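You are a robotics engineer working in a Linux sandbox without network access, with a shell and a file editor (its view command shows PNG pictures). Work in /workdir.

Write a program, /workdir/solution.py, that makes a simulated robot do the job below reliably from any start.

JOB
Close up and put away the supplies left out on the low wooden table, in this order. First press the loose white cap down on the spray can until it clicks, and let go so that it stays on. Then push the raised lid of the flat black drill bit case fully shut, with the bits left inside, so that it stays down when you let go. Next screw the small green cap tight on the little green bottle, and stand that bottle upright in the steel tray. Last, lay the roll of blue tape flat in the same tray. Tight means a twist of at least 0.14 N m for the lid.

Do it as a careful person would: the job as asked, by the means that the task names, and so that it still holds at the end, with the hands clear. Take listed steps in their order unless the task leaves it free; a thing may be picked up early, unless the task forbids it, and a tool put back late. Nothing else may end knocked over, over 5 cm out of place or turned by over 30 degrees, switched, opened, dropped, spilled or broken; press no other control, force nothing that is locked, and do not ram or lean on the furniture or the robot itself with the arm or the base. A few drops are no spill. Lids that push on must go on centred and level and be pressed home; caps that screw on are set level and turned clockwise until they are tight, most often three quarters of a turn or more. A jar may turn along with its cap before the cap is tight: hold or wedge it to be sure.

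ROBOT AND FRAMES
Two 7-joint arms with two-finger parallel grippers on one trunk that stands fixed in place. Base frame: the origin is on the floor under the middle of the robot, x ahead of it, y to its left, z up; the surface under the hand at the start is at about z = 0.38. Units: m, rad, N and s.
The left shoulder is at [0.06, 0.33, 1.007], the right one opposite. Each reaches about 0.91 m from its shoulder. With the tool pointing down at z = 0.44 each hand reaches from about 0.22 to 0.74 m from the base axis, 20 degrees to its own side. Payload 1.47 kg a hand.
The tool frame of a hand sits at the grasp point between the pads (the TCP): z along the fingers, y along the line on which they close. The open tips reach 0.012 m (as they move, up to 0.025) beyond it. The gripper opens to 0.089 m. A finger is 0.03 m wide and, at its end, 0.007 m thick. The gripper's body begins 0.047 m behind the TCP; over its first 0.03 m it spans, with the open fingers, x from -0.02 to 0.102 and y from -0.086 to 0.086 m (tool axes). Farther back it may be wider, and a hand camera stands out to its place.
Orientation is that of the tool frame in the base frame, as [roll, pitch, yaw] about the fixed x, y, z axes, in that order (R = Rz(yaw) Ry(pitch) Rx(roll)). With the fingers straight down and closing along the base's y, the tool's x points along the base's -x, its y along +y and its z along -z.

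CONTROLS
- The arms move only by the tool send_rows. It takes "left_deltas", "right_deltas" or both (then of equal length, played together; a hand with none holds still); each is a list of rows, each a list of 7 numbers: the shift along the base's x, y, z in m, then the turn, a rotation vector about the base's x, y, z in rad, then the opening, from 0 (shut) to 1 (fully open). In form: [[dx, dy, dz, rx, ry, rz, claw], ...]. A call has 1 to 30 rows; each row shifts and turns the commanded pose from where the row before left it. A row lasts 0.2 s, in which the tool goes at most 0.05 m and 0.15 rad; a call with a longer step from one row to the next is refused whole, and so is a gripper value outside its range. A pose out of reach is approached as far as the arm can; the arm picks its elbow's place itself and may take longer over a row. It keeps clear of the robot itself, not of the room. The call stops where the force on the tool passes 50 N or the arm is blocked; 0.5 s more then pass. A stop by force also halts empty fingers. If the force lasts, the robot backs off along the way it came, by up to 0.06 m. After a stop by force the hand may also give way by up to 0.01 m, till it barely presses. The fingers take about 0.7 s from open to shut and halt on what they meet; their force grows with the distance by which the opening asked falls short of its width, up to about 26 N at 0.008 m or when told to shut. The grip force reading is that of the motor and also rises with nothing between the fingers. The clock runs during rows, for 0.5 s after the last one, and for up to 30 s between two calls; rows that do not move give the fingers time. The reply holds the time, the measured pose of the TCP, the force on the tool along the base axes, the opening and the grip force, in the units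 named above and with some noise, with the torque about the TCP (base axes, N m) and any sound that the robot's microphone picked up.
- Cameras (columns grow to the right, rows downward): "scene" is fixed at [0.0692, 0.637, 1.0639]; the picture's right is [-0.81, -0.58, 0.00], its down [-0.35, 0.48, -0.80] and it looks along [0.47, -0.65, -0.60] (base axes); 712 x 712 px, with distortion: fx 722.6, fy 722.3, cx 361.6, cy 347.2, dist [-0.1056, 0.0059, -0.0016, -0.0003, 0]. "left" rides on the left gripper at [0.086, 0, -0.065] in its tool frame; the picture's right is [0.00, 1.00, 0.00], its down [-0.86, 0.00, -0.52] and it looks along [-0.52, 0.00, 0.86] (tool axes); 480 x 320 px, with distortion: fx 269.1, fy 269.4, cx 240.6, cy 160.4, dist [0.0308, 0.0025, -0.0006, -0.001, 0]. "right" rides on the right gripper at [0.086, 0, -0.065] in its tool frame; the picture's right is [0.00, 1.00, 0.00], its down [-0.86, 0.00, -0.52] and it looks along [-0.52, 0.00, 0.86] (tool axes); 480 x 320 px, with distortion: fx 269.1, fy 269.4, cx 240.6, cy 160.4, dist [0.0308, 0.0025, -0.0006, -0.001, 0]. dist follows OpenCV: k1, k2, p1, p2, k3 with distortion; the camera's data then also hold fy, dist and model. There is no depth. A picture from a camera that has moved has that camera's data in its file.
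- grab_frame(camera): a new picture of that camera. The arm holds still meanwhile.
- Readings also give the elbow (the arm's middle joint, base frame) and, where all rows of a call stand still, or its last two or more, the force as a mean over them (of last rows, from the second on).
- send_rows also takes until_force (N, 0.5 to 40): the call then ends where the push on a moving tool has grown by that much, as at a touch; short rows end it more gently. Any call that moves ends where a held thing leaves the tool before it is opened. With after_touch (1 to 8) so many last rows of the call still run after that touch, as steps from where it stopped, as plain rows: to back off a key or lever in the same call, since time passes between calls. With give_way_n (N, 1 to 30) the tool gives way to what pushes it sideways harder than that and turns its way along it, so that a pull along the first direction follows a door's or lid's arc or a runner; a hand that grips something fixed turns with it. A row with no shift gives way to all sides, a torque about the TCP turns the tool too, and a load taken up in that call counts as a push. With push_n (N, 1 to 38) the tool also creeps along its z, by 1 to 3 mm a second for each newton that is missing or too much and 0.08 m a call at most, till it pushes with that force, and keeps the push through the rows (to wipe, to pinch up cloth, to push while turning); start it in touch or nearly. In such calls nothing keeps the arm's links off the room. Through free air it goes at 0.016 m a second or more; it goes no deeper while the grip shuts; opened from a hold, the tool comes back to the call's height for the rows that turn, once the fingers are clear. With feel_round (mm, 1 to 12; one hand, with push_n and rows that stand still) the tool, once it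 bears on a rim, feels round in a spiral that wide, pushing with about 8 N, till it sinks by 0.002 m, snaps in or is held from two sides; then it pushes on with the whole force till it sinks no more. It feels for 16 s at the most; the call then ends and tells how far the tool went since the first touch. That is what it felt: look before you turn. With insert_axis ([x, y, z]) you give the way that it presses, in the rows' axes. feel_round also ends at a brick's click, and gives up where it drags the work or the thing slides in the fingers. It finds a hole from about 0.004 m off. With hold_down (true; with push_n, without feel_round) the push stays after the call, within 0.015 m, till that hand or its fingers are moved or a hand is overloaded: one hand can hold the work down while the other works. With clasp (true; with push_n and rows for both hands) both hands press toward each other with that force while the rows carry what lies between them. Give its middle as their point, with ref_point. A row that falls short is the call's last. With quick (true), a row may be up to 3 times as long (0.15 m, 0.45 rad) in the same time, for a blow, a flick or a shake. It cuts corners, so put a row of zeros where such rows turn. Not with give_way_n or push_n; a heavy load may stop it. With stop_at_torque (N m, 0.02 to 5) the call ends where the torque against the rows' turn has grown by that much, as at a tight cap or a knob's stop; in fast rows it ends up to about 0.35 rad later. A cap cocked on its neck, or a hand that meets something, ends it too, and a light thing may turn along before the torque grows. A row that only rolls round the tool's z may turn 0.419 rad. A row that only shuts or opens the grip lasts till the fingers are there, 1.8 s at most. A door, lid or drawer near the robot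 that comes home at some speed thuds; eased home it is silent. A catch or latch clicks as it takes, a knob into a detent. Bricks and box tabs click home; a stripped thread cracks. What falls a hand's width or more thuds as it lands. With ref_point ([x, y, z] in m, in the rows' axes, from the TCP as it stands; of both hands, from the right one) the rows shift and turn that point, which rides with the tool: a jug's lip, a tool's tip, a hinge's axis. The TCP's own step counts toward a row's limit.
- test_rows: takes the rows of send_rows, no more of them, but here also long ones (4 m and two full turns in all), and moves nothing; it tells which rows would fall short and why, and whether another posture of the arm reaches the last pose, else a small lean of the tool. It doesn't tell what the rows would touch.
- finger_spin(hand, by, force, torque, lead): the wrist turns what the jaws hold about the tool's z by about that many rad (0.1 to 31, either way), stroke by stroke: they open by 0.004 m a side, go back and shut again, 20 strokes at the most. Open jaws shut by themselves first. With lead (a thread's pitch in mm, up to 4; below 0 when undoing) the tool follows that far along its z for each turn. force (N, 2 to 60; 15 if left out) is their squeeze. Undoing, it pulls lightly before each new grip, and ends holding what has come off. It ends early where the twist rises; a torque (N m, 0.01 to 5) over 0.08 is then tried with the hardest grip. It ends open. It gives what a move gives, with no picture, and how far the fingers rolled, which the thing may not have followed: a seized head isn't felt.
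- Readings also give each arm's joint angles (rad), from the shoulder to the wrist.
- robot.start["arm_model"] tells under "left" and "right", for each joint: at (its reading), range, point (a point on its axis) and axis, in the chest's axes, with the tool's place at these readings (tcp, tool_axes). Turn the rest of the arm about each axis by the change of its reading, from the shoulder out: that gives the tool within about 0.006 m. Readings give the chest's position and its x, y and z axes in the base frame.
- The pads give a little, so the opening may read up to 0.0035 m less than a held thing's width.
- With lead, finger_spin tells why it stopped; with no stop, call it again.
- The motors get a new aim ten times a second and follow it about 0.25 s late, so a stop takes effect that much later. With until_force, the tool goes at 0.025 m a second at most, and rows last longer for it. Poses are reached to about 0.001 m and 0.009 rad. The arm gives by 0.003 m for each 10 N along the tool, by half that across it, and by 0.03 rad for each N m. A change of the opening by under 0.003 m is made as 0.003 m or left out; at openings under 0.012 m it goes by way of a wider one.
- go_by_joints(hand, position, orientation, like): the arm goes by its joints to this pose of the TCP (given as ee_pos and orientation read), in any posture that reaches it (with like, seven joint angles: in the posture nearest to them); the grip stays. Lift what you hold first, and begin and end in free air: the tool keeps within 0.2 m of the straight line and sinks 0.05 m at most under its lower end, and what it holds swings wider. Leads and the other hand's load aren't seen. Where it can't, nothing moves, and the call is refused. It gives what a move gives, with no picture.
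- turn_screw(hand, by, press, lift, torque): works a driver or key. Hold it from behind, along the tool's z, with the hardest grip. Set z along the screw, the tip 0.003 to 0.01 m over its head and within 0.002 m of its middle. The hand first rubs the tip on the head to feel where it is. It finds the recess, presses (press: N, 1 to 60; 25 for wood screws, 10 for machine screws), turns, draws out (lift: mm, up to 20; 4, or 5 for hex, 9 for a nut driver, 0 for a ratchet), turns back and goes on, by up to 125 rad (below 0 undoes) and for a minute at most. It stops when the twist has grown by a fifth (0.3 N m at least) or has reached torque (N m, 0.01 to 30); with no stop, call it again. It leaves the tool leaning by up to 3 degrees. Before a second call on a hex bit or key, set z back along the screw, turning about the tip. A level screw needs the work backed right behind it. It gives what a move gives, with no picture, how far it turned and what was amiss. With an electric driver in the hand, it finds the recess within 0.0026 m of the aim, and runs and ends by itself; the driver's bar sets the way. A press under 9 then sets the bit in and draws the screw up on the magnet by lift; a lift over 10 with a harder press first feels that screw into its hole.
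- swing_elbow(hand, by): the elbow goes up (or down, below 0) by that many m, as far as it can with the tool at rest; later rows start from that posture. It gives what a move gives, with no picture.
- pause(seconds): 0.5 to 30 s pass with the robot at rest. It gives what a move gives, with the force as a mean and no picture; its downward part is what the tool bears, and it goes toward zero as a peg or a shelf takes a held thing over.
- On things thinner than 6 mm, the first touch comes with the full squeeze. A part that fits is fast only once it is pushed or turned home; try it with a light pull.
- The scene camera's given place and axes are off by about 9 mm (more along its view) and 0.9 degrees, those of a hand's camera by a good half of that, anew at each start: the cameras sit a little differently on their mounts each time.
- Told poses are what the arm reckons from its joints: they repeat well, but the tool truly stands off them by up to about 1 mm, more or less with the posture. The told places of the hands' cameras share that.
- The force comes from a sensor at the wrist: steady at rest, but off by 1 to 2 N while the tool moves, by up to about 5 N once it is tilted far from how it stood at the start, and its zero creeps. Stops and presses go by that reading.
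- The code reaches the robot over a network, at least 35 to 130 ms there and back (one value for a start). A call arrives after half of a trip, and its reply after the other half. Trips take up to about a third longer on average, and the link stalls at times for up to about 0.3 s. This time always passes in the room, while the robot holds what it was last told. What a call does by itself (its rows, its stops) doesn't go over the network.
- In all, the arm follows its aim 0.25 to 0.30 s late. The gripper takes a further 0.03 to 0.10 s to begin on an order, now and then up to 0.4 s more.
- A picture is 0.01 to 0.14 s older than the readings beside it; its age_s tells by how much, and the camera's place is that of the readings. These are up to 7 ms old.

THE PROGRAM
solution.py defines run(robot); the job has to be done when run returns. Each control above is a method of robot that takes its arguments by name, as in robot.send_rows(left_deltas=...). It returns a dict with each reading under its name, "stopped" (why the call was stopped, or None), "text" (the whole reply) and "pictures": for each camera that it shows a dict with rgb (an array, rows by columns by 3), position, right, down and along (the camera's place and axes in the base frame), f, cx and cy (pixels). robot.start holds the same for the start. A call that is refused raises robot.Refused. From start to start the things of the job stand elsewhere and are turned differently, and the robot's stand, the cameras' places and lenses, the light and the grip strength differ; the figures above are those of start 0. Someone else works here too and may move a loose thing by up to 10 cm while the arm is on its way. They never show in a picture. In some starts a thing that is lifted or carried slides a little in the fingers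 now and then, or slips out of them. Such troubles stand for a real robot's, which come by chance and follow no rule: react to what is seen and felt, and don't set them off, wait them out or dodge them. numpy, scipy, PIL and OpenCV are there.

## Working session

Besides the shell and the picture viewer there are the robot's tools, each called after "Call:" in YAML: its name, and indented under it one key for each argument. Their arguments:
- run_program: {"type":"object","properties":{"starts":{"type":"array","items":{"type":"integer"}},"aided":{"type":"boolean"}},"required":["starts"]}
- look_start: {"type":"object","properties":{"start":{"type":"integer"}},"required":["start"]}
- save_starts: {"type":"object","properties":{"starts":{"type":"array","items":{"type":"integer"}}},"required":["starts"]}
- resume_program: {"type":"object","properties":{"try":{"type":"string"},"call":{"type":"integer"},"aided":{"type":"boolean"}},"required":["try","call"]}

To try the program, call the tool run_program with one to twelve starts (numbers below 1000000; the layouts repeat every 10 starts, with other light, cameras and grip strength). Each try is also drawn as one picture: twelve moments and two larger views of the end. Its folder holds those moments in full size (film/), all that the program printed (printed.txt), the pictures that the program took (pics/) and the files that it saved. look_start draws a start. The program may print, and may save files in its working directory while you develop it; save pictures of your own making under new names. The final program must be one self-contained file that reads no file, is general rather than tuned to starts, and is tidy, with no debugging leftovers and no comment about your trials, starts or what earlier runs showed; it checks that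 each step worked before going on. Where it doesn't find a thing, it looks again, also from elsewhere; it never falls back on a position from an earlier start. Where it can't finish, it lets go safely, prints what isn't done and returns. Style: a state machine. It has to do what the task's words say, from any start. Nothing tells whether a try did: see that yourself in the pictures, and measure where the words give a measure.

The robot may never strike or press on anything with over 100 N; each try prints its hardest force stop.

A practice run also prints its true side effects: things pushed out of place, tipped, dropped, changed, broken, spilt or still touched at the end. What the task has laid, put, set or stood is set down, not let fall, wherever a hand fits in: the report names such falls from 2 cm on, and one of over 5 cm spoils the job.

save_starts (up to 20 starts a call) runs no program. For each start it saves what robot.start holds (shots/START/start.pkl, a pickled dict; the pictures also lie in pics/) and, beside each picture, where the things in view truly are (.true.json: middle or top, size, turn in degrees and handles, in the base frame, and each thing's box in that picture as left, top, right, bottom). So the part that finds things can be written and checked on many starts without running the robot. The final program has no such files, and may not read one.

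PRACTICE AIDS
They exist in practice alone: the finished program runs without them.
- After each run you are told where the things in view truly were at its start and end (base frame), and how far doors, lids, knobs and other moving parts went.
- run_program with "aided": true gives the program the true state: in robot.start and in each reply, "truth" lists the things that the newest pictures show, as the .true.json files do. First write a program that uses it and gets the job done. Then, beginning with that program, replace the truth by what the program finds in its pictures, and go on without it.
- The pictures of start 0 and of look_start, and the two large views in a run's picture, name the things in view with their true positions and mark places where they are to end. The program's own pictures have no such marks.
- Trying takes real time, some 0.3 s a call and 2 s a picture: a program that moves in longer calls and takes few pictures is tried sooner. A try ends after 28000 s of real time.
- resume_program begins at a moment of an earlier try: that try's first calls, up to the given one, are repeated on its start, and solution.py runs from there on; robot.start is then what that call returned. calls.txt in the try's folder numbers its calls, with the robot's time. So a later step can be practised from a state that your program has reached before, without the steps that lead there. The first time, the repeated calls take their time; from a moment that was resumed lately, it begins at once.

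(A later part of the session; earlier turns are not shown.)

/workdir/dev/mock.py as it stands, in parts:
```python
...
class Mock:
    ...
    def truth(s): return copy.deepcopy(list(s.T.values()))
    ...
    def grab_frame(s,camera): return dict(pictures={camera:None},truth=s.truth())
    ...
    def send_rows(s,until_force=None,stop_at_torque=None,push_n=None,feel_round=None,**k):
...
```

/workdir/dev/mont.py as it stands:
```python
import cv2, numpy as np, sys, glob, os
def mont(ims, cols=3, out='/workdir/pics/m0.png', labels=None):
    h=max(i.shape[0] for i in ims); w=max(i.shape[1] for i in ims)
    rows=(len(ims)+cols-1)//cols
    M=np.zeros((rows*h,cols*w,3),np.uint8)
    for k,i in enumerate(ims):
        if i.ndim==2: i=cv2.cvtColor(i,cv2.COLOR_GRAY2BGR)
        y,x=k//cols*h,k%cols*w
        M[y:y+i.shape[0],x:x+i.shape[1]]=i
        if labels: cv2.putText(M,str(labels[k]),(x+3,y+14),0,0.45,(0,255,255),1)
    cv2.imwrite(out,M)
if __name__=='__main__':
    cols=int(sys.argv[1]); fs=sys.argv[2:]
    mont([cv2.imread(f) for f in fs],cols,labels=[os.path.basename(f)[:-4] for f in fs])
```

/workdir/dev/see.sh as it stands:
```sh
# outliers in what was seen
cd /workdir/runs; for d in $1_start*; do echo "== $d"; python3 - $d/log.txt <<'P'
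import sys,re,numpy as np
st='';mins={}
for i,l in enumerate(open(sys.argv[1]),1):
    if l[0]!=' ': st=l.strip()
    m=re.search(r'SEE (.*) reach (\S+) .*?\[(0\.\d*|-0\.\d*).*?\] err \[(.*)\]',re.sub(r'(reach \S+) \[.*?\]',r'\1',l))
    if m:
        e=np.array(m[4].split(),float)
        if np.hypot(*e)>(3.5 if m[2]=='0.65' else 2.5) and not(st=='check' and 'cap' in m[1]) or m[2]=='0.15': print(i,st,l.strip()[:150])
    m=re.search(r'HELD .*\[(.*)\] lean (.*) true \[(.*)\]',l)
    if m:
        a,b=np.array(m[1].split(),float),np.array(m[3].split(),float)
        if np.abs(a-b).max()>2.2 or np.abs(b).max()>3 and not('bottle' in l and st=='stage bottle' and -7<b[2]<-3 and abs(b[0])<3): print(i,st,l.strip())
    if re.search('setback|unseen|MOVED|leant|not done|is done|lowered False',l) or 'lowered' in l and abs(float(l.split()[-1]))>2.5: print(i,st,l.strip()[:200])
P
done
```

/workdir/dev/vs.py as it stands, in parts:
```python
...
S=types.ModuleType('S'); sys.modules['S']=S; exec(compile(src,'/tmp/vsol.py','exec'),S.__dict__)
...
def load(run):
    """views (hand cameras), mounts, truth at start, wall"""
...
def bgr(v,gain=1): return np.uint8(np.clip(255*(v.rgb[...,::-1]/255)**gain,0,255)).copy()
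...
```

Call:
run_program:
  starts: [53,46,52,60,61,62,63,64,65,67,68,69]
  aided: true

```text
start 53: the program ran to its end; ended at 448 s after 307 calls; force stops 0; side effects: none; picture: runs/027_start53/film.png
truly, at the start (base frame, m): spray can middle [0.337, -0.251, 0.469], turned 43.0 degrees; drill bit case lid middle [0.545, 0.11, 0.428], turned to 100.0 degrees (shut 0.0, open 120.0); empty oil bottle middle [0.709, 0.258, 0.444], turned 143.0 degrees; bolt dish top [0.417, -0.084, 0.384], turned -74.0 degrees; insulating tape middle [0.43, 0.22, 0.389], turned -90.0 degrees; box bolt middle [0.459, -0.082, 0.39], turned -109.0 degrees; box bolt middle [0.445, -0.034, 0.39], turned -109.0 degrees; parts tray middle [0.417, -0.084, 0.392], turned -74.0 degrees; drill bit middle [0.496, 0.12, 0.387], turned -90.0 degrees; drill bit middle [0.51, 0.115, 0.387], turned -90.0 degrees; job sheet middle [0.556, 0.235, 0.381], its own corners [[0.511, 0.314, 0.38], [0.466, 0.219, 0.381], [0.601, 0.157, 0.38], [0.645, 0.252, 0.38]], 100% lying open; drill bit case middle [0.51, 0.11, 0.39], turned -90.0 degrees; drill bit middle [0.524, 0.11, 0.387], turned -90.0 degrees; lid middle [0.57, 0.35, 0.388], turned -90.0 degrees; lid middle [0.28, -0.07, 0.406], turned -90.0 degrees
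truly, at the end (base frame, m): spray can middle [0.336, -0.25, 0.469], turned 43.0 degrees; drill bit case lid middle [0.511, 0.109, 0.403], turned to -0.0 degrees (shut 0.0, open 120.0); empty oil bottle middle [0.394, -0.045, 0.448], turned 150.0 degrees; bolt dish top [0.417, -0.084, 0.384], turned -74.0 degrees; insulating tape middle [0.427, -0.117, 0.393], turned -56.0 degrees; lid middle [0.336, -0.25, 0.553], turned -89.0 degrees; lid middle [0.394, -0.045, 0.508], turned -146.0 degrees; parts tray middle [0.417, -0.084, 0.392], turned -74.0 degrees; box bolt middle [0.459, -0.082, 0.39], turned -109.0 degrees; box bolt middle [0.445, -0.034, 0.39], turned -109.0 degrees; job sheet middle [0.556, 0.235, 0.381], its own corners [[0.511, 0.314, 0.38], [0.466, 0.219, 0.381], [0.601, 0.157, 0.38], [0.645, 0.252, 0.38]], 100% lying open
truly, parts that move: drill bit case lid turns from 0 (shut) to 120 (open) degrees: 100 at the start, -0 to 100 on the way, -0 at the end

start 46: the program ran to its end; ended at 749 s after 464 calls; force stops 0; side effects: green bottle tipped; picture: runs/027_start46/film.png
truly, at the start (base frame, m): spray can middle [0.498, -0.139, 0.469], turned 89.0 degrees; drill bit case lid middle [0.545, 0.01, 0.428], turned to 100.0 degrees (shut 0.0, open 120.0); empty oil bottle middle [0.685, 0.08, 0.444], turned 95.0 degrees; bolt dish top [0.29, -0.02, 0.384], turned -91.0 degrees; insulating tape middle [0.419, 0.006, 0.389], turned -74.0 degrees; drill bit case middle [0.51, 0.01, 0.39], turned -90.0 degrees; drill bit middle [0.524, 0.01, 0.387], turned -90.0 degrees; lid middle [0.28, -0.17, 0.406], turned -90.0 degrees; drill bit middle [0.51, 0.015, 0.387], turned -90.0 degrees; drill bit middle [0.496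, 0.02, 0.387], turned -90.0 degrees; box bolt middle [0.331, -0.03, 0.39], turned -126.0 degrees; lid middle [0.57, 0.25, 0.388], turned -90.0 degrees; job sheet middle [0.556, 0.136, 0.381], its own corners [[0.511, 0.214, 0.38], [0.466, 0.119, 0.381], [0.6, 0.057, 0.38], [0.645, 0.152, 0.38]], 100% lying open; box bolt middle [0.332, 0.02, 0.39], turned -126.0 degrees; parts tray middle [0.29, -0.02, 0.392], turned -91.0 degrees
truly, at the end (base frame, m): spray can middle [0.498, -0.138, 0.469], turned 89.0 degrees; drill bit case lid middle [0.511, 0.009, 0.403], turned to -0.0 degrees (shut 0.0, open 120.0); empty oil bottle middle [0.298, -0.057, 0.413], turned -144.0 degrees; bolt dish top [0.29, -0.02, 0.384], turned -91.0 degrees; insulating tape middle [0.419, 0.006, 0.389], turned -74.0 degrees; lid middle [0.498, -0.138, 0.553], turned -90.0 degrees; lid middle [0.331, -0.106, 0.419], turned 14.0 degrees
truly, parts that move: drill bit case lid turns from 0 (shut) to 120 (open) degrees: 100 at the start, -0 to 100 on the way, -0 at the end

start 52: the program ran to its end; ended at 400 s after 308 calls; force stops 0; side effects: none; picture: runs/027_start52/film.png
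truly, at the start (base frame, m): spray can middle [0.37, -0.26, 0.469], turned -153.0 degrees; drill bit case lid middle [0.595, 0.06, 0.428], turned to 100.0 degrees (shut 0.0, open 120.0); empty oil bottle middle [0.72, 0.187, 0.444], turned -28.0 degrees; bolt dish top [0.405, 0.012, 0.384], turned -177.0 degrees; insulating tape middle [0.432, 0.17, 0.389], turned 88.0 degrees; lid middle [0.33, -0.12, 0.406], turned -90.0 degrees; lid middle [0.62, 0.3, 0.388], turned -90.0 degrees; box bolt middle [0.447, -0.027, 0.39], turned 147.0 degrees; job sheet middle [0.606, 0.185, 0.381], its own corners [[0.561, 0.264, 0.38], [0.516, 0.169, 0.381], [0.651, 0.107, 0.38], [0.695, 0.202, 0.38]], 100% lying open; box bolt middle [0.397, -0.03, 0.39], turned 148.0 degrees; parts tray middle [0.405, 0.012, 0.392], turned -177.0 degrees
truly, at the end (base frame, m): spray can middle [0.37, -0.261, 0.469], turned -153.0 degrees; drill bit case lid middle [0.56, 0.059, 0.403], turned to -0.0 degrees (shut 0.0, open 120.0); empty oil bottle middle [0.443, 0.017, 0.448], turned -36.0 degrees; bolt dish top [0.405, 0.012, 0.384], turned -177.0 degrees; insulating tape middle [0.375, 0.016, 0.393], turned 13.0 degrees; lid middle [0.37, -0.261, 0.553], turned -90.0 degrees; lid middle [0.443, 0.017, 0.508], turned 157.0 degrees
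truly, parts that move: drill bit case lid turns from 0 (shut) to 120 (open) degrees: 100 at the start, -0 to 100 on the way, -0 at the end

start 60: the program ran to its end; ended at 434 s after 303 calls; force stops 0; side effects: none; picture: runs/027_start60/film.png
truly, at the start (base frame, m): spray can middle [0.383, -0.396, 0.469], turned 67.0 degrees; drill bit case lid middle [0.545, 0.01, 0.428], turned to 100.0 degrees (shut 0.0, open 120.0); empty oil bottle middle [0.7, 0.169, 0.444], turned -156.0 degrees; bolt dish top [0.311, 0.009, 0.384], turned -5.0 degrees; insulating tape middle [0.409, 0.137, 0.389], turned -175.0 degrees; lid middle [0.28, -0.17, 0.406], turned -90.0 degrees; lid middle [0.57, 0.25, 0.388], turned -90.0 degrees; job sheet middle [0.556, 0.135, 0.381], its own corners [[0.511, 0.214, 0.38], [0.466, 0.119, 0.381], [0.6, 0.057, 0.38], [0.645, 0.152, 0.38]], 100% lying open; drill bit case middle [0.51, 0.01, 0.39], turned -90.0 degrees; drill bit middle [0.524, 0.01, 0.387], turned -90.0 degrees; drill bit middle [0.51, 0.015, 0.387], turned -90.0 degrees; parts tray middle [0.311, 0.009, 0.392], turned -5.0 degrees; drill bit middle [0.496, 0.02, 0.387], turned -90.0 degrees
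truly, at the end (base frame, m): spray can middle [0.382, -0.397, 0.469], turned 67.0 degrees; drill bit case lid middle [0.511, 0.008, 0.403], turned to -0.0 degrees (shut 0.0, open 120.0); empty oil bottle middle [0.267, 0.004, 0.448], turned 127.0 degrees; bolt dish top [0.311, 0.009, 0.384], turned -5.0 degrees; insulating tape middle [0.345, 0.005, 0.393], turned -123.0 degrees; lid middle [0.382, -0.397, 0.553], turned -107.0 degrees; lid middle [0.267, 0.004, 0.508], turned 149.0 degrees
truly, parts that move: drill bit case lid turns from 0 (shut) to 120 (open) degrees: 100 at the start, -0 to 100 on the way, -0 at the end

start 61: the program ran to its end; ended at 398 s after 304 calls; force stops 0; side effects: none; picture: runs/027_start61/film.png
truly, at the start (base frame, m): spray can middle [0.518, -0.203, 0.469], turned -45.0 degrees; drill bit case lid middle [0.545, 0.01, 0.428], turned to 100.0 degrees (shut 0.0, open 120.0); empty oil bottle middle [0.678, -0.028, 0.444], turned 129.0 degrees; bolt dish top [0.311, -0.003, 0.384], turned 83.0 degrees; insulating tape middle [0.43, 0.12, 0.389], turned -90.0 degrees; lid middle [0.57, 0.25, 0.388], turned -90.0 degrees; lid middle [0.28, -0.17, 0.406], turned -90.0 degrees; job sheet middle [0.556, 0.135, 0.381], its own corners [[0.511, 0.214, 0.38], [0.466, 0.119, 0.381], [0.6, 0.057, 0.38], [0.645, 0.152, 0.38]], 100% lying open; drill bit case middle [0.51, 0.01, 0.39], turned -90.0 degrees; drill bit middle [0.524, 0.01, 0.387], turned -90.0 degrees; drill bit middle [0.51, 0.015, 0.387], turned -90.0 degrees; drill bit middle [0.496, 0.02, 0.387], turned -90.0 degrees; parts tray middle [0.311, -0.003, 0.392], turned 83.0 degrees; box bolt middle [0.265, -0.038, 0.39], turned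 48.0 degrees
truly, at the end (base frame, m): spray can middle [0.518, -0.202, 0.469], turned -45.0 degrees; drill bit case lid middle [0.511, 0.009, 0.403], turned to -0.0 degrees (shut 0.0, open 120.0); empty oil bottle middle [0.32, -0.044, 0.448], turned 110.0 degrees; bolt dish top [0.311, -0.003, 0.384], turned 83.0 degrees; insulating tape middle [0.315, 0.031, 0.393], turned -39.0 degrees; lid middle [0.518, -0.202, 0.553], turned 13.0 degrees; lid middle [0.32, -0.044, 0.508], turned 141.0 degrees
truly, parts that move: drill bit case lid turns from 0 (shut) to 120 (open) degrees: 100 at the start, -0 to 100 on the way, -0 at the end

start 62: the program ran to its end; ended at 414 s after 308 calls; force stops 0; side effects: none; picture: runs/027_start62/film.png
truly, at the start (base frame, m): spray can middle [0.37, -0.26, 0.469], turned -153.0 degrees; drill bit case lid middle [0.595, 0.06, 0.428], turned to 100.0 degrees (shut 0.0, open 120.0); empty oil bottle middle [0.72, 0.187, 0.444], turned -28.0 degrees; bolt dish top [0.405, 0.012, 0.384], turned -177.0 degrees; insulating tape middle [0.432, 0.17, 0.389], turned 88.0 degrees; box bolt middle [0.447, -0.027, 0.39], turned 147.0 degrees; lid middle [0.33, -0.12, 0.406], turned -90.0 degrees; box bolt middle [0.397, -0.03, 0.39], turned 148.0 degrees; lid middle [0.62, 0.3, 0.388], turned -90.0 degrees; job sheet middle [0.606, 0.185, 0.381], its own corners [[0.561, 0.264, 0.38], [0.516, 0.169, 0.381], [0.651, 0.107, 0.38], [0.695, 0.202, 0.38]], 100% lying open; parts tray middle [0.405, 0.012, 0.392], turned -177.0 degrees; drill bit middle [0.546, 0.07, 0.387], turned -90.0 degrees; drill bit case middle [0.56, 0.06, 0.39], turned -90.0 degrees; drill bit middle [0.56, 0.065, 0.387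], turned -90.0 degrees; drill bit middle [0.574, 0.06, 0.387], turned -90.0 degrees
truly, at the end (base frame, m): spray can middle [0.369, -0.261, 0.469], turned -153.0 degrees; drill bit case lid middle [0.561, 0.058, 0.403], turned to -0.0 degrees (shut 0.0, open 120.0); empty oil bottle middle [0.449, 0.024, 0.448], turned -53.0 degrees; bolt dish top [0.405, 0.012, 0.384], turned -177.0 degrees; insulating tape middle [0.377, 0.015, 0.393], turned -178.0 degrees; lid middle [0.369, -0.261, 0.553], turned -84.0 degrees; lid middle [0.449, 0.024, 0.508], turned 150.0 degrees
truly, parts that move: drill bit case lid turns from 0 (shut) to 120 (open) degrees: 100 at the start, -0 to 100 on the way, -0 at the end

start 63: the program ran to its end; ended at 429 s after 311 calls; force stops 0; side effects: none; picture: runs/027_start63/film.png
truly, at the start (base frame, m): spray can middle [0.337, -0.251, 0.469], turned 43.0 degrees; drill bit case lid middle [0.545, 0.11, 0.428], turned to 100.0 degrees (shut 0.0, open 120.0); empty oil bottle middle [0.709, 0.258, 0.444], turned 143.0 degrees; bolt dish top [0.417, -0.084, 0.384], turned -74.0 degrees; insulating tape middle [0.43, 0.22, 0.389], turned -90.0 degrees; job sheet middle [0.556, 0.235, 0.381], its own corners [[0.511, 0.314, 0.38], [0.466, 0.219, 0.381], [0.601, 0.157, 0.38], [0.645, 0.252, 0.38]], 100% lying open; lid middle [0.57, 0.35, 0.388], turned -90.0 degrees; drill bit middle [0.496, 0.12, 0.387], turned -90.0 degrees; drill bit middle [0.51, 0.115, 0.387], turned -90.0 degrees; drill bit middle [0.524, 0.11, 0.387], turned -90.0 degrees; drill bit case middle [0.51, 0.11, 0.39], turned -90.0 degrees; box bolt middle [0.459, -0.082, 0.39], turned -109.0 degrees; parts tray middle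 [0.417, -0.084, 0.392], turned -74.0 degrees; box bolt middle [0.445, -0.034, 0.39], turned -109.0 degrees; lid middle [0.28, -0.07, 0.406], turned -90.0 degrees
truly, at the end (base frame, m): spray can middle [0.337, -0.25, 0.469], turned 43.0 degrees; drill bit case lid middle [0.511, 0.109, 0.403], turned to -0.0 degrees (shut 0.0, open 120.0); empty oil bottle middle [0.398, -0.062, 0.448], turned 152.0 degrees; bolt dish top [0.417, -0.084, 0.384], turned -74.0 degrees; insulating tape middle [0.428, -0.115, 0.393], turned -57.0 degrees; lid middle [0.337, -0.25, 0.553], turned -89.0 degrees; lid middle [0.398, -0.062, 0.508], turned -154.0 degrees; parts tray middle [0.417, -0.084, 0.392], turned -74.0 degrees; box bolt middle [0.459, -0.082, 0.39], turned -109.0 degrees; box bolt middle [0.445, -0.034, 0.39], turned -109.0 degrees
truly, parts that move: drill bit case lid turns from 0 (shut) to 120 (open) degrees: 100 at the start, -0 to 100 on the way, -0 at the end

start 64: the program ran to its end; ended at 449 s after 313 calls; force stops 0; side effects: none; picture: runs/027_start64/film.png
truly, at the start (base frame, m): spray can middle [0.568, -0.135, 0.469], turned -37.0 degrees; drill bit case lid middle [0.545, 0.06, 0.428], turned to 100.0 degrees (shut 0.0, open 120.0); empty oil bottle middle [0.656, 0.106, 0.444], turned -82.0 degrees; bolt dish top [0.346, 0.022, 0.384], turned -79.0 degrees; insulating tape middle [0.43, 0.17, 0.389], turned -90.0 degrees; box bolt middle [0.379, 0.07, 0.39], turned -114.0 degrees; drill bit middle [0.496, 0.07, 0.387], turned -90.0 degrees; drill bit middle [0.51, 0.065, 0.387], turned -90.0 degrees; job sheet middle [0.556, 0.185, 0.381], its own corners [[0.511, 0.264, 0.38], [0.466, 0.169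, 0.381], [0.601, 0.107, 0.38], [0.645, 0.202, 0.38]], 100% lying open; drill bit case middle [0.51, 0.06, 0.39], turned -90.0 degrees; drill bit middle [0.524, 0.06, 0.387], turned -90.0 degrees; box bolt middle [0.388, 0.021, 0.39], turned -114.0 degrees; parts tray middle [0.346, 0.022, 0.392], turned -79.0 degrees; lid middle [0.57, 0.3, 0.388], turned -90.0 degrees; lid middle [0.28, -0.12, 0.406], turned -90.0 degrees
truly, at the end (base frame, m): spray can middle [0.568, -0.135, 0.469], turned -37.0 degrees; drill bit case lid middle [0.51, 0.061, 0.403], turned to -0.0 degrees (shut 0.0, open 120.0); empty oil bottle middle [0.333, 0.067, 0.448], turned -150.0 degrees; bolt dish top [0.346, 0.022, 0.384], turned -79.0 degrees; insulating tape middle [0.348, -0.005, 0.393], turned 47.0 degrees; lid middle [0.568, -0.135, 0.553], turned -38.0 degrees; lid middle [0.333, 0.067, 0.508], turned -180.0 degrees; seat lock hook middle [0.35, 0.69, 0.724], slid to -0.0 (shut 0.0, open 0.012); job sheet middle [0.556, 0.185, 0.381], its own corners [[0.511, 0.264, 0.38], [0.466, 0.169, 0.381], [0.601, 0.107, 0.38], [0.645, 0.202, 0.38]], 100% lying open; box bolt middle [0.379, 0.07, 0.39], turned -114.0 degrees
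truly, parts that move: drill bit case lid turns from 0 (shut) to 120 (open) degrees: 100 at the start, -0 to 100 on the way, -0 at the end; seat lock hook slides from 0 (shut) to 12 (open) mm: -0 at the start, -0 to -0 on the way, -0 at the end

start 65: the program ran to its end; ended at 408 s after 304 calls; force stops 0; side effects: none; picture: runs/027_start65/film.png
truly, at the start (base frame, m): spray can middle [0.597, -0.023, 0.469], turned -78.0 degrees; drill bit case lid middle [0.545, 0.06, 0.428], turned to 100.0 degrees (shut 0.0, open 120.0); empty oil bottle middle [0.656, 0.16, 0.444], turned 107.0 degrees; bolt dish top [0.356, 0.036, 0.384], turned 92.0 degrees; insulating tape middle [0.43, 0.17, 0.389], turned -90.0 degrees; lid middle [0.57, 0.3, 0.388], turned -90.0 degrees; job sheet middle [0.556, 0.185, 0.381], its own corners [[0.511, 0.264, 0.38], [0.466, 0.169, 0.381], [0.601, 0.107, 0.38], [0.645, 0.202, 0.38]], 100% lying open; drill bit middle [0.496, 0.07, 0.387], turned -90.0 degrees; drill bit middle [0.51, 0.065, 0.387], turned -90.0 degrees; drill bit middle [0.524, 0.06, 0.387], turned -90.0 degrees; drill bit case middle [0.51, 0.06, 0.39], turned -90.0 degrees; lid middle [0.28, -0.12, 0.406], turned -90.0 degrees
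truly, at the end (base frame, m): spray can middle [0.597, -0.023, 0.469], turned -78.0 degrees; drill bit case lid middle [0.511, 0.059, 0.403], turned to -0.0 degrees (shut 0.0, open 120.0); empty oil bottle middle [0.369, -0.014, 0.448], turned 123.0 degrees; bolt dish top [0.356, 0.036, 0.384], turned 92.0 degrees; insulating tape middle [0.36, 0.062, 0.393], turned -141.0 degrees; lid middle [0.369, -0.014, 0.508], turned 148.0 degrees; lid middle [0.597, -0.023, 0.553], turned 13.0 degrees
truly, parts that move: drill bit case lid turns from 0 (shut) to 120 (open) degrees: 100 at the start, -0 to 100 on the way, -0 at the end

start 67: the program ran to its end; ended at 441 s after 309 calls; force stops 0; side effects: none; picture: runs/027_start67/film.png
truly, at the start (base frame, m): spray can middle [0.46, -0.164, 0.469], turned -158.0 degrees; drill bit case lid middle [0.545, 0.11, 0.428], turned to 100.0 degrees (shut 0.0, open 120.0); empty oil bottle middle [0.726, 0.166, 0.444], turned -2.0 degrees; bolt dish top [0.374, 0.085, 0.384], turned 81.0 degrees; insulating tape middle [0.43, 0.22, 0.389], turned -90.0 degrees; lid middle [0.28, -0.07, 0.406], turned -90.0 degrees; box bolt middle [0.327, 0.051, 0.39], turned 46.0 degrees; parts tray middle [0.374, 0.085, 0.392], turned 81.0 degrees; lid middle [0.57, 0.35, 0.388], turned -90.0 degrees; drill bit case middle [0.51, 0.11, 0.39], turned -90.0 degrees; drill bit middle [0.524, 0.11, 0.387], turned -90.0 degrees; drill bit middle [0.51, 0.115, 0.387], turned -90.0 degrees; job sheet middle [0.556, 0.235, 0.381], its own corners [[0.511, 0.314, 0.38], [0.466, 0.219, 0.381], [0.601, 0.157, 0.38], [0.645, 0.252, 0.38]], 100% lying open; drill bit middle [0.496, 0.12, 0.387], turned -90.0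 degrees; box bolt middle [0.335, 0.101, 0.39], turned 46.0 degrees
truly, at the end (base frame, m): spray can middle [0.46, -0.164, 0.469], turned -158.0 degrees; drill bit case lid middle [0.512, 0.109, 0.403], turned to -0.0 degrees (shut 0.0, open 120.0); empty oil bottle middle [0.376, 0.039, 0.448], turned -132.0 degrees; bolt dish top [0.374, 0.085, 0.384], turned 81.0 degrees; insulating tape middle [0.382, 0.111, 0.393], turned 39.0 degrees; lid middle [0.46, -0.164, 0.553], turned 12.0 degrees; lid middle [0.376, 0.039, 0.508], turned 170.0 degrees; box bolt middle [0.327, 0.051, 0.39], turned 46.0 degrees
truly, parts that move: drill bit case lid turns from 0 (shut) to 120 (open) degrees: 100 at the start, -0 to 100 on the way, -0 at the end

start 68: the program ran to its end; ended at 395 s after 299 calls; force stops 0; side effects: none; picture: runs/027_start68/film.png
truly, at the start (base frame, m): spray can middle [0.598, -0.285, 0.469], turned -28.0 degrees; drill bit case lid middle [0.545, -0.19, 0.428], turned to 100.0 degrees (shut 0.0, open 120.0); empty oil bottle middle [0.726, -0.116, 0.444], turned 1.0 degrees; bolt dish top [0.361, -0.234, 0.384], turned 147.0 degrees; insulating tape middle [0.395, -0.079, 0.389], turned -21.0 degrees; lid middle [0.28, -0.37, 0.406], turned -90.0 degrees; box bolt middle [0.372, -0.291, 0.39], turned 112.0 degrees; lid middle [0.57, 0.05, 0.388], turned -90.0 degrees; box bolt middle [0.331, -0.263, 0.39], turned 112.0 degrees; parts tray middle [0.361, -0.234, 0.392], turned 147.0 degrees; job sheet middle [0.556, -0.064, 0.381], its own corners [[0.511, 0.014, 0.38], [0.466, -0.081, 0.381], [0.6, -0.143, 0.38], [0.645, -0.048, 0.38]], 100% lying open; drill bit middle [0.496, -0.18, 0.387],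 turned -90.0 degrees; drill bit middle [0.51, -0.185, 0.387], turned -90.0 degrees; drill bit case middle [0.51, -0.19, 0.39], turned -90.0 degrees; drill bit middle [0.524, -0.19, 0.387], turned -90.0 degrees
truly, at the end (base frame, m): spray can middle [0.597, -0.283, 0.469], turned -28.0 degrees; drill bit case lid middle [0.51, -0.19, 0.403], turned to -0.0 degrees (shut 0.0, open 120.0); empty oil bottle middle [0.397, -0.253, 0.448], turned -26.0 degrees; bolt dish top [0.361, -0.234, 0.384], turned 147.0 degrees; insulating tape middle [0.336, -0.21, 0.393], turned 55.0 degrees; lid middle [0.397, -0.253, 0.508], turned 157.0 degrees; lid middle [0.597, -0.283, 0.553], turned 39.0 degrees; box bolt middle [0.372, -0.291, 0.39], turned 112.0 degrees; box bolt middle [0.331, -0.263, 0.39], turned 112.0 degrees; parts tray middle [0.361, -0.234, 0.392], turned 147.0 degrees
truly, parts that move: drill bit case lid turns from 0 (shut) to 120 (open) degrees: 100 at the start, -0 to 100 on the way, -0 at the end

start 69: the program ran to its end; ended at 439 s after 311 calls; force stops 0; side effects: none; picture: runs/027_start69/film.png
truly, at the start (base frame, m): spray can middle [0.502, -0.241, 0.469], turned 53.0 degrees; drill bit case lid middle [0.545, 0.01, 0.428], turned to 100.0 degrees (shut 0.0, open 120.0); empty oil bottle middle [0.665, 0.084, 0.444], turned -69.0 degrees; bolt dish top [0.299, -0.017, 0.384], turned -21.0 degrees; insulating tape middle [0.43, 0.12, 0.389], turned -90.0 degrees; lid middle [0.57, 0.25, 0.388], turned -90.0 degrees; job sheet middle [0.556, 0.135, 0.381], its own corners [[0.511, 0.214, 0.38], [0.466, 0.119, 0.381], [0.6, 0.057, 0.38], [0.645, 0.152, 0.38]], 100% lying open; drill bit middle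 [0.524, 0.01, 0.387], turned -90.0 degrees; drill bit case middle [0.51, 0.01, 0.39], turned -90.0 degrees; drill bit middle [0.51, 0.015, 0.387], turned -90.0 degrees; drill bit middle [0.496, 0.02, 0.387], turned -90.0 degrees
truly, at the end (base frame, m): spray can middle [0.502, -0.241, 0.469], turned 53.0 degrees; drill bit case lid middle [0.513, 0.008, 0.403], turned to -0.0 degrees (shut 0.0, open 120.0); empty oil bottle middle [0.252, -0.012, 0.448], turned 117.0 degrees; bolt dish top [0.299, -0.017, 0.384], turned -21.0 degrees; insulating tape middle [0.324, -0.032, 0.393], turned 45.0 degrees; lid middle [0.502, -0.241, 0.553], turned 24.0 degrees; seat lock hook middle [0.35, 0.64, 0.724], slid to -0.0 (shut 0.0, open 0.012); lid middle [0.252, -0.012, 0.508], turned 51.0 degrees; fuel cap middle [0.35, 0.788, 0.714], turned -90.0 degrees
truly, parts that move: drill bit case lid turns from 0 (shut) to 120 (open) degrees: 100 at the start, -0 to 100 on the way, -0 at the end; seat lock hook slides from 0 (shut) to 12 (open) mm: -0 at the start, -0 to -0 on the way, -0 at the end
```

```bash
cd /workdir/dev; sh see.sh 027 2>&1 | cut -c1-190 | head -70; grep -n "^[a-z]" ../runs/027_start46/log.txt | tr '\n' ' '
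```

```text
== 027_start46
181 hold bottle SEE bottle reach 0.014 [0.5785 0.0503 0.38  ]   [0.71 1.   0.59] err [2.5 0.3]
226 seat green cap lowered True height 8.6
338 stow bottle setback: the bottle is not in the tray
393 survey SEE green cap reach 0.65 [ 0.2788 -0.0131  0.384 ]   [0.38] err [-52.2  92.9]
394 survey SEE white cap reach 0.65 [ 0.291  -0.0591  0.384 ]   [0.26] err [-207.    78.9]
395 survey setback: the bottle is not to be seen
448 survey SEE green cap reach 0.65 [ 0.2796 -0.0132  0.384 ]   [0.36] err [-51.4  92.8]
449 survey SEE white cap reach 0.65 [0.3126 0.0203 0.384 ]   [0.22] err [-185.4  158.3]
450 survey setback: the bottle is not to be seen
500 survey SEE green cap reach 0.65 [ 0.2777 -0.0123  0.384 ]   [0.39] err [-53.3  93.7]
501 survey SEE white cap reach 0.65 [ 0.2904 -0.06    0.384 ]   [0.28] err [-207.6   78. ]
502 survey setback: the bottle is not to be seen
555 survey SEE green cap reach 0.65 [ 0.2785 -0.0133  0.384 ]   [0.38] err [-52.5  92.7]
556 survey SEE white cap reach 0.65 [0.3128 0.0213 0.384 ]   [0.24] err [-185.2  159.3]
557 survey setback: the bottle is not to be seen
610 survey SEE green cap reach 0.65 [ 0.2798 -0.013   0.384 ]   [0.36] err [-51.2  93. ]
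611 survey SEE white cap reach 0.65 [ 0.2899 -0.0592  0.384 ]   [0.22] err [-208.1   78.8]
612 survey setback: the bottle is not to be seen
618 not done: the green cap is not tight on the bottle not done: the green cap is not tight on the bottle
619 not done: the bottle does not stand in the tray not done: the bottle does not stand in the tray
620 not done: the tape does not lie in the tray not done: the tape does not lie in the tray
== 027_start52
63 fetch white cap SEE white cap reach 0.012 [ 0.331  -0.1245  0.38  ]   [0.44] err [ 1.  -4.5]
66 fetch white cap SEE white cap reach 0.008 [ 0.3318 -0.1239  0.38  ]   [0.42] err [ 1.8 -3.9]
83 fit white cap SEE spray can reach 0.012 [ 0.3706 -0.2626  0.38  ]   [0.56 1.   0.72] err [ 0.6 -2.6]
86 fit white cap HELD white cap 0.36 [-2.  -0.3  1.6] lean 0.00 true [-1.5 -0.6 -1.3] tilt 0
90 fit white cap lowered True height 2.9
175 hold bottle SEE bottle reach 0.014 [ 0.4715 -0.1225  0.38  ]   [0.72 1.   0.43] err [ 2.5 -0.5]
197 fetch green cap HELD green cap 0.69 [-0.1  0.4  0. ] lean 0.00 true [-2.5  0.5  0. ] tilt 0
200 fetch green cap HELD green cap 0.65 [-0.1 -0.1 -0.1] lean 0.00 true [-2.4 -0.2  0.4] tilt 0
222 seat green cap lowered True height 10.5
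435 the job is done the job is done
== 027_start53
80 fetch white cap HELD white cap 0.35 [ 0.1 -0.1 -2.3] lean -0.00 true [-2.2 -1.   0.2] tilt 0
86 fit white cap HELD white cap 0.53 [-2.   0.6  4.7] lean 0.00 true [-1.9  0.3  2.1] tilt 0
90 fit white cap HELD white cap 0.35 [-0.2  0.1  0.6] lean -0.00 true [ 0.2 -1.4 -1.7] tilt 0
180 hold bottle SEE bottle reach 0.014 [0.4415 0.1113 0.38  ]   [0.65 1.   0.61] err [2.5 3.3]
225 seat green cap lowered True height 9.4
350 stow tape SEE tape reach 0.008 [0.4303 0.2226 0.38  ]   [0.8] err [0.3 2.6]
431 the job is done the job is done
== 027_start60
69 fetch white cap SEE white cap reach 0.008 [ 0.2788 -0.1742  0.38  ]   [0.45] err [-1.2 -4.2]
73 fetch white cap HELD white cap 0.42 [-0.8  1.7  0. ] lean -0.00 true [-3.8 -0.5  0.5] tilt 0
76 fetch white cap HELD white cap 0.36 [-0.   0.2 -0.3] lean -0.00 true [-3.9 -1.8  0.5] tilt 0
90 fit white cap HELD white cap 0.39 [-2.1  0.2  2.1] lean -0.00 true [-0.5 -1.7 -0.2] tilt 0
184 hold bottle SEE bottle reach 0.014 [ 0.4667 -0.1153  0.38  ]   [0.7  1.   0.63] err [4.7 1.7]
228 seat green cap lowered True height 9.6
436 the job is done the job is done
== 027_start61
158 stage bottle HELD bottle 0.75 [0.3 0.3 0.1] lean -0.00 true [-2.   0.1  0.2] tilt 0
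186 hold bottle SEE bottle reach 0.014 [ 0.5748 -0.0024  0.38  ]   [0.73 1.   0.44] err [-2.2 -1.4]
189 hold bottle SEE bottle reach 0.014 [ 0.5807 -0.0001  0.38  ]   [0.72 1.   0.6 ] err [3.7 0.9]
379 stow tape SEE tray reach 0.15 [ 0.3103 -0.0028  0.38  ] yaw 1.45  [0.46] err [-0.7  0.2]
445 the job is done the job is done
== 027_start62
138 stage bottle SEE bottle reach 0.008 [0.7225 0.1884 0.38  ]   [0.7  1.   0.53] err [2.5 1.4]
199 fetch green cap HELD green cap 0.71 [0.2 0.9 0. ] lean 0.00 true [-2.1  0.6 -0. ] tilt 0
225 seat green cap lowered True height 9.9
369 stow tape SEE tray reach 0.15 [0.4063 0.0113 0.38  ] yaw 0.05  [0.49] err [ 1.3 -0.7]
435 the job is done the job is done
== 027_start63
185 hold bottle SEE bottle reach 0.014 [0.4395 0.1143 0.38  ]   [0.68 1.   0.59] err [2.5 3.3]
440 the job is done the job is done
== 027_start64
233 seat green cap lowered True height 9.9
320 stow bottle HELD bottle 0.67 [-0.9 -0.1  2. ] lean -0.00 true [-0.7  0.2 -0.3] tilt 1
379 stow tape SEE tray reach 0.012 [0.3477 0.0201 0.38  ] yaw 1.76  [0.57] err [ 1.7 -1.9]
442 the job is done the job is done
== 027_start65
1:survey 53:fetch white cap 81:fit white cap 101:shut case 123:stage bottle 163:hold bottle 185:fetch green cap 212:seat green cap 229:tighten 284:stow bottle 339:recover 346:survey 396:recover 401:survey 451:recover 456:survey 503:recover 508:survey 558:recover 563:survey 613:give up 618:not done: the green cap is not tight on the bottle 619:not done: the bottle does not stand in the tray 620:not done: the tape does not lie in the tray 
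```

```bash
cd /workdir/dev; sed -n 284,345p ../runs/027_start46/log.txt | sed -E 's/ q \[[^]]*\]//; s/the commanded pose now.*//' | cut -c1-200
```

```text
stow bottle
      grasp left 0.0 cost 23.88 yaws 0.3 0.75 (np.float64(0.0), array([ 0.9,  1. , -0. ,  2.3, -0.1, -0.1, -1.3]))
      grasp left 0.15 cost 24.29 yaws 0.3 1.8 (np.float64(0.12), array([ 1.1,  1. , -0.1,  2.2,  0.2,  0.1, -0.5]))
      grasp left 0.3 cost 24.67 yaws 0.3 1.8 (np.float64(0.14), array([ 1.2,  1. , -0.2,  2. ,  0.1,  0.4, -0.4]))
      grasp left 0.45 cost 25.04 yaws 0.3 2.85 (np.float64(0.03), array([ 1. ,  1.1, -0.1,  1.9,  0.6,  0.7,  0. ]))
      grasp left 0.6 cost 25.34 yaws 0.3 2.85 (np.float64(0.0), array([ 1. ,  1.2, -0.2,  1.7,  0.6,  0.9,  0. ]))
      grasp right 0.0 cost 24.20 yaws -0.45 -1.35 (np.float64(0.0), array([ 1. ,  1. ,  0. ,  2.1,  0.2, -0. , -1. ]))
      grasp right 0.15 cost 24.33 yaws -0.3 -1.35 (np.float64(0.17), array([ 1.2,  1. , -0.1,  2.1,  0.1,  0.2, -0.7]))
      grasp right 0.3 cost 24.60 yaws -0.3 -1.35 (np.float64(0.24), array([ 1.3,  1.1, -0.2,  1.9, -0.1,  0.4, -0.6]))
      grasp right 0.45 cost 25.15 yaws -0.3 -3.45 (np.float64(0.18), array([ 0.9,  1.1, -0. ,  1.9,  0.9,  0.5,  0.3]))
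      grasp right 0.6 cost 25.44 yaws -0.3 -3.45 (np.float64(0.14), array([0.8, 1.1, 0. , 1.8, 0.8, 0.7, 0.3]))
    try left cost 23.88 [0.5749 0.0487 0.5185 0.3    0.    ]
    l 293.6 [0.5757, 0.0491, 0.6402] yaw 0.30 tilt 0.00 F [0.1, 0.1, 0.2] Tz -0.01 o 0.0888
    l 294.7 [0.5755, 0.0484, 0.5887] yaw 0.30 tilt 0.00 F [-0.1, -0.2, -0.1] Tz 0.0 o 0.0888
    look 35
    SEE bottle reach 0.012 [0.5766 0.0499 0.38  ]  closed [0.66 0.51 1.  ] err [-0.4  0.9]
    l 297.2 [0.5767, 0.0492, 0.5534] yaw 0.30 tilt 0.00 F [-0.1, 0.0, 0.1] Tz 0.01 o 0.046
    look 36
    SEE bottle reach 0.008 [0.5768 0.0502 0.38  ]  closed [0.68 0.48 1.  ] err [-0.2  1.2]
    l 299.7 [0.5764, 0.0492, 0.5185] yaw 0.30 tilt 0.00 F [-0.1, 0.1, -0.1] Tz 0.0 o 0.046
    look 37
    SEE bottle reach 0.008 [0.5776 0.0501 0.38  ]  closed [0.7  0.45 1.  ] err [0.6 1.1]
    l 300.8 [0.5773, 0.0494, 0.5181] yaw 0.30 tilt 0.00 F [-0.1, 0.1, 0.0] Tz 0.0 o 0.046
    l 302.2 [0.5772, 0.0493, 0.5181] yaw 0.30 tilt 0.00 F [-0.1, -0.1, 0.2] Tz 0.01 o 0.0276
    look 38
    HELD bottle 0.66 [0.1 0.8 0. ] lean -0.00 true [-0.9 -0.4  0. ] tilt 0
    l 303.7 [0.5768, 0.0493, 0.5433] yaw 0.30 tilt 0.00 F [-0.2, 0.0, -0.4] Tz 0.0 o 0.0276
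    look 39
    HELD bottle 0.69 [-0.6 -0.1  0.2] lean -0.00 true [-1.6 -1.  -0.2] tilt 0
    try left cost 23.58 [0.2911 0.0241 0.5219 0.75   0.    ]
    l 306.4 [0.5774, 0.0491, 0.5735] yaw 0.30 tilt 0.00 F [0.0, 0.3, -0.5] Tz 0.0 o 0.0276
    l 309.6 [0.2909, 0.0234, 0.5731] yaw 0.75 tilt 0.01 F [-0.2, 0.0, -0.2] Tz 0.01 o 0.0276
    l 310.4 [0.2912, 0.0235, 0.5615] yaw 0.75 tilt 0.00 F [0.1, 0.2, 0.1] Tz -0.01 o 0.0276
    look 40
    truth green cap [0.29, 0.023, 0.547] tilt 0
    HELD bottle 0.68 [-0.3  0.2  0.2] lean 0.00 true [-1.1 -0.4 -0.6] tilt 0
    SEE tray reach 0.012 [ 0.2906 -0.0194  0.38  ] yaw 1.55  [0.67] err [0.6 0.6]
    l 311.6 [0.2908, 0.0228, 0.5511] yaw 0.75 tilt 0.00 F [0.1, 0.1, -0.2] Tz 0.0 o 0.0276
    l 312.4 [0.2919, 0.0242, 0.5522] yaw 0.75 tilt 0.00 F [-0.1, 0.0, -0.4] Tz 0.0 o 0.0276
    look 41
    HELD bottle 0.69 [ 0.5 -0.1  0.2] lean -0.00 true [-0.3 -0.7 -0.6] tilt 0
    SEE tray reach 0.008 [ 0.2908 -0.0192  0.38  ] yaw 1.55  [0.68] err [0.8 0.8]
    l 313.6 [0.2918, 0.0242, 0.5521] yaw 0.75 tilt 0.00 F [-0.1, -0.2, -0.3] Tz 0.0 o 0.0276
    l 315.8 [0.2913, 0.0242, 0.5222] yaw 0.75 tilt 0.00 F [-0.3, 0.3, 1.8] Tz 0.0 o 0.0276 stopped in row 8 (left hand): the force on the tool changed by as much as was asked; 
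    lowered True height 0.8
    l 316.9 [0.2924, 0.0245, 0.5223] yaw 0.75 tilt 0.00 F [-0.1, -0.1, 0.1] Tz 0.0 o 0.0344
    l 318.1 [0.2922, 0.0243, 0.5922] yaw 0.75 tilt 0.00 F [-0.3, -0.1, 0.0] Tz 0.0 o 0.0344
    l 319.3 [0.2921, 0.0242, 0.5921] yaw 0.75 tilt 0.00 F [-0.2, -0.1, 0.0] Tz 0.0 o 0.0888
    look 42
    truth bottle [0.298, -0.057, 0.413] tilt 84
    truth green cap [0.331, -0.106, 0.419] tilt 84
    SEE tray reach 0.012 [ 0.2908 -0.0194  0.38  ] yaw 1.56  [0.58] err [0.8 0.6]
    SEE bottle reach 0.012 [0.2829 0.0352 0.384 ]   [ 0.03 -1.   -1.  ] err [-15.1  92.2]
    SEE bottle reach 0.15 [ 0.2544 -0.0227  0.384 ]   [ 0.2  -0.99 -1.54] err [-43.6  34.3]
  setback: the bottle is not in the tray
recover
    l 320.7 [0.2922, 0.0242, 0.5921] yaw 0.75 tilt 0.00 F [-0.2, 0.0, -0.2] Tz 0.0 o 0.0888
    r 321.5 [0.3899, -0.2611, 0.7797] yaw -0.35 tilt 0.01 F [-0.2, -0.1, -0.1] Tz 0.03 o 0.0888
    l 322.7 [0.292, 0.0242, 0.6396] yaw 0.75 tilt 0.00 F [-0.1, 0.0, -0.2] Tz 0.01 o 0.0888
    l 325.9 [0.3903, 0.2982, 0.7805] yaw 0.46 tilt 0.01 F [-0.2, 0.0, 0.0] Tz -0.01 o 0.0888
    l 327.6 [0.3903, 0.2994, 0.7803] yaw 0.46 tilt 0.01 F [-0.1, 0.2, 0.0] Tz 0.0 o 0.0888
    r 328.4 [0.3899, -0.2611, 0.7797] yaw -0.35 tilt 0.01 F [-0.2, -0.2, 0.0] Tz 0.02 o 0.0888
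```

```bash
cd /workdir/dev; cat > v20.py <<'E'
from vs import *
run=sys.argv[1]; V,M,T,wall=load(run); ks=[int(x) for x in sys.argv[2:]]
mont([cv2.resize(bgr(V[k],.7),None,fx=1.3,fy=1.3) for k in ks],3,labels=[str(k) for k in ks])
for k in ks: print(k,{n:(t['centre'],t.get('tilt')) for n,t in V[k].truth.items() if n in S.SHAPES or 'bolt' in n})
E
python3 v20.py 027_start46 39 40 41 42 43 46 2>&1 | cut -c1-420 | head; grep -n "bolts" ../runs/027_start46/log.txt; grep -n "" ../runs/027_start46/calls.txt | awk '/31[3-9]\.[0-9]/' | cut -c1-200 | head -20; cat ../runs/027_start46/printed.txt | head
```

```text
Traceback (most recent call last):
  File "/workdir/dev/v20.py", line 4, in <module>
    for k in ks: print(k,{n:(t['centre'],t.get('tilt')) for n,t in V[k].truth.items() if n in S.SHAPES or 'bolt' in n})
                             ~^^^^^^^^^^
KeyError: 'centre'
52:    bolts [9.9403 1.1288] [0.3398 0.1513]
224:224 313.6 s send_rows
225:225 315.8 s send_rows
226:226 316.9 s send_rows
227:227 318.1 s send_rows
228:228 319.3 s send_rows
229:229 319.4 s grab_frame
```

View /workdir/pics/m0.png

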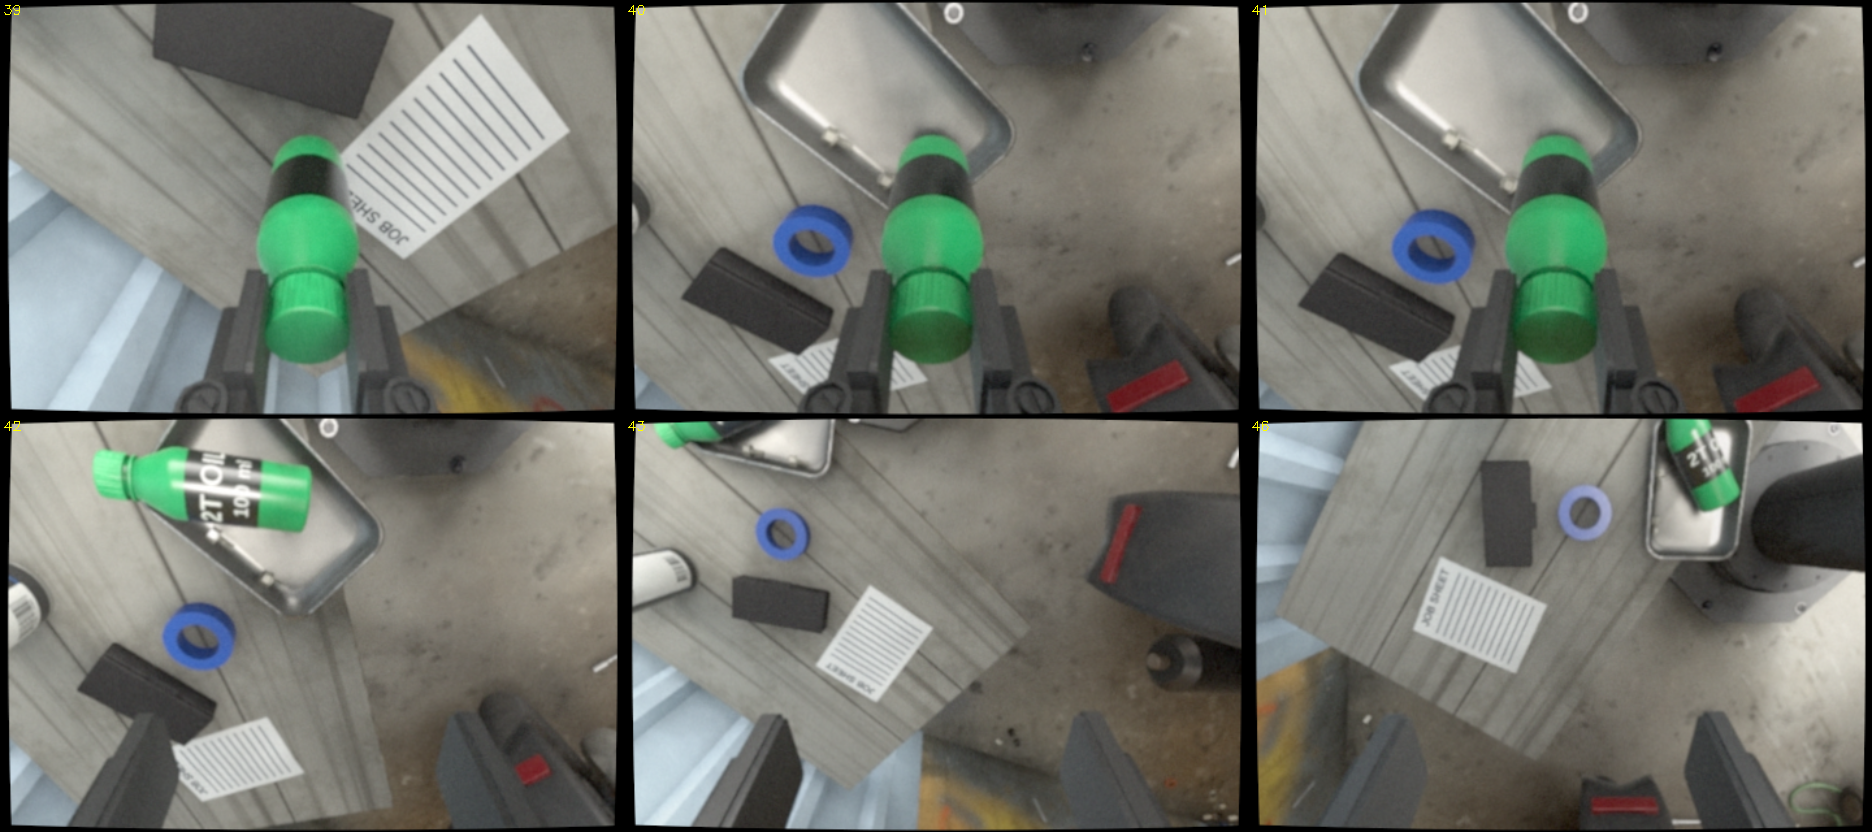

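```bash
cd /workdir; cat > solution.py <<'E'
import numpy as np
def run(robot):
    def see(tag,r=None):
        g=robot.grab_frame(camera='left')
        print(tag, r and (r['left_ee_pos'],r['left_opening'],r['left_contact_force'],r['left_torque']), [(t['name'],t['centre'],t.get('tilt')) for t in g['truth'] if t['name'] in('empty oil bottle','parts tray')])
    see('start',robot.start)
    r=robot.send_rows(left_deltas=[[0,0,0,0,0,0,0.0346/0.0888]]); see('open',r)
    for k in range(4):
        r=robot.send_rows(left_deltas=[[0,0,0.008,0,0,0,0.0346/0.0888]]); see('up',r)
E
```

```text
(no output)
```

Call:
resume_program:
  try: "027_start46"
  call: 225
  aided: true

```text
start 46: the program ran to its end; ended at 321 s after 11 calls; force stops 0; side effects: none; picture: runs/028_start46/film.png
truly, at the start (base frame, m): spray can middle [0.498, -0.139, 0.469], turned 89.0 degrees; drill bit case lid middle [0.545, 0.01, 0.428], turned to 100.0 degrees (shut 0.0, open 120.0); empty oil bottle middle [0.685, 0.08, 0.444], turned 95.0 degrees; bolt dish top [0.29, -0.02, 0.384], turned -91.0 degrees; insulating tape middle [0.419, 0.006, 0.389], turned -74.0 degrees; drill bit case middle [0.51, 0.01, 0.39], turned -90.0 degrees; drill bit middle [0.524, 0.01, 0.387], turned -90.0 degrees; lid middle [0.28, -0.17, 0.406], turned -90.0 degrees; drill bit middle [0.51, 0.015, 0.387], turned -90.0 degrees; drill bit middle [0.496, 0.02, 0.387], turned -90.0 degrees; box bolt middle [0.331, -0.03, 0.39], turned -126.0 degrees; lid middle [0.57, 0.25, 0.388], turned -90.0 degrees; job sheet middle [0.556, 0.136, 0.381], its own corners [[0.511, 0.214, 0.38], [0.466, 0.119, 0.381], [0.6, 0.057, 0.38], [0.645, 0.152, 0.38]], 100% lying open; box bolt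 middle [0.332, 0.02, 0.39], turned -126.0 degrees; parts tray middle [0.29, -0.02, 0.392], turned -91.0 degrees
truly, at the end (base frame, m): spray can middle [0.498, -0.138, 0.469], turned 89.0 degrees; drill bit case lid middle [0.511, 0.009, 0.403], turned to -0.0 degrees (shut 0.0, open 120.0); empty oil bottle middle [0.28, 0.031, 0.448], turned 120.0 degrees; bolt dish top [0.29, -0.02, 0.384], turned -91.0 degrees; insulating tape middle [0.419, 0.006, 0.389], turned -74.0 degrees; lid middle [0.28, 0.031, 0.508], turned -153.0 degrees; box bolt middle [0.332, 0.02, 0.39], turned -126.0 degrees; parts tray middle [0.29, -0.02, 0.392], turned -91.0 degrees; box bolt middle [0.331, -0.03, 0.39], turned -126.0 degrees; lid middle [0.498, -0.138, 0.553], turned -90.0 degrees; drill bit case middle [0.511, 0.009, 0.39], turned -90.0 degrees; job sheet middle [0.555, 0.136, 0.381], its own corners [[0.51, 0.215, 0.38], [0.466, 0.12, 0.381], [0.601, 0.058, 0.38], [0.645, 0.153, 0.38]], 100% lying open
truly, parts that move: drill bit case lid turns from 0 (shut) to 120 (open) degrees: 100 at the start, -0 to 100 on the way, -0 at the end
start ([0.2914, 0.0239, 0.5224], 0.0276, [-0.3, 0.3, 1.8], [-0.01, 0.0, 0.0]) [('empty oil bottle', [0.291, 0.024, 0.448], 0), ('parts tray', [0.29, -0.02, 0.392], 0)]
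open ([0.2914, 0.0239, 0.5224], 0.0344, [-0.2, 0.1, 0.0], [-0.02, -0.03, 0.0]) [('empty oil bottle', [0.288, 0.027, 0.448], 1), ('parts tray', [0.29, -0.02, 0.392], 0)]
up ([0.2911, 0.0237, 0.53], 0.0344, [-0.3, 0.1, 0.0], [-0.02, -0.04, 0.0]) [('empty oil bottle', [0.284, 0.028, 0.449], 5), ('parts tray', [0.29, -0.02, 0.392], 0)]
up ([0.2923, 0.024, 0.5379], 0.0344, [-0.2, 0.1, 0.0], [0.0, -0.03, -0.01]) [('empty oil bottle', [0.283, 0.028, 0.449], 5), ('parts tray', [0.29, -0.02, 0.392], 0)]
up ([0.2923, 0.0242, 0.5458], 0.0344, [-0.2, 0.1, -0.1], [-0.02, -0.04, 0.0]) [('empty oil bottle', [0.279, 0.032, 0.448], 1), ('parts tray', [0.29, -0.02, 0.392], 0)]
up ([0.2922, 0.0245, 0.5537], 0.0344, [-0.2, 0.0, 0.0], [-0.01, -0.02, 0.01]) [('empty oil bottle', [0.28, 0.031, 0.448], 0), ('parts tray', [0.29, -0.02, 0.392], 0)]
```

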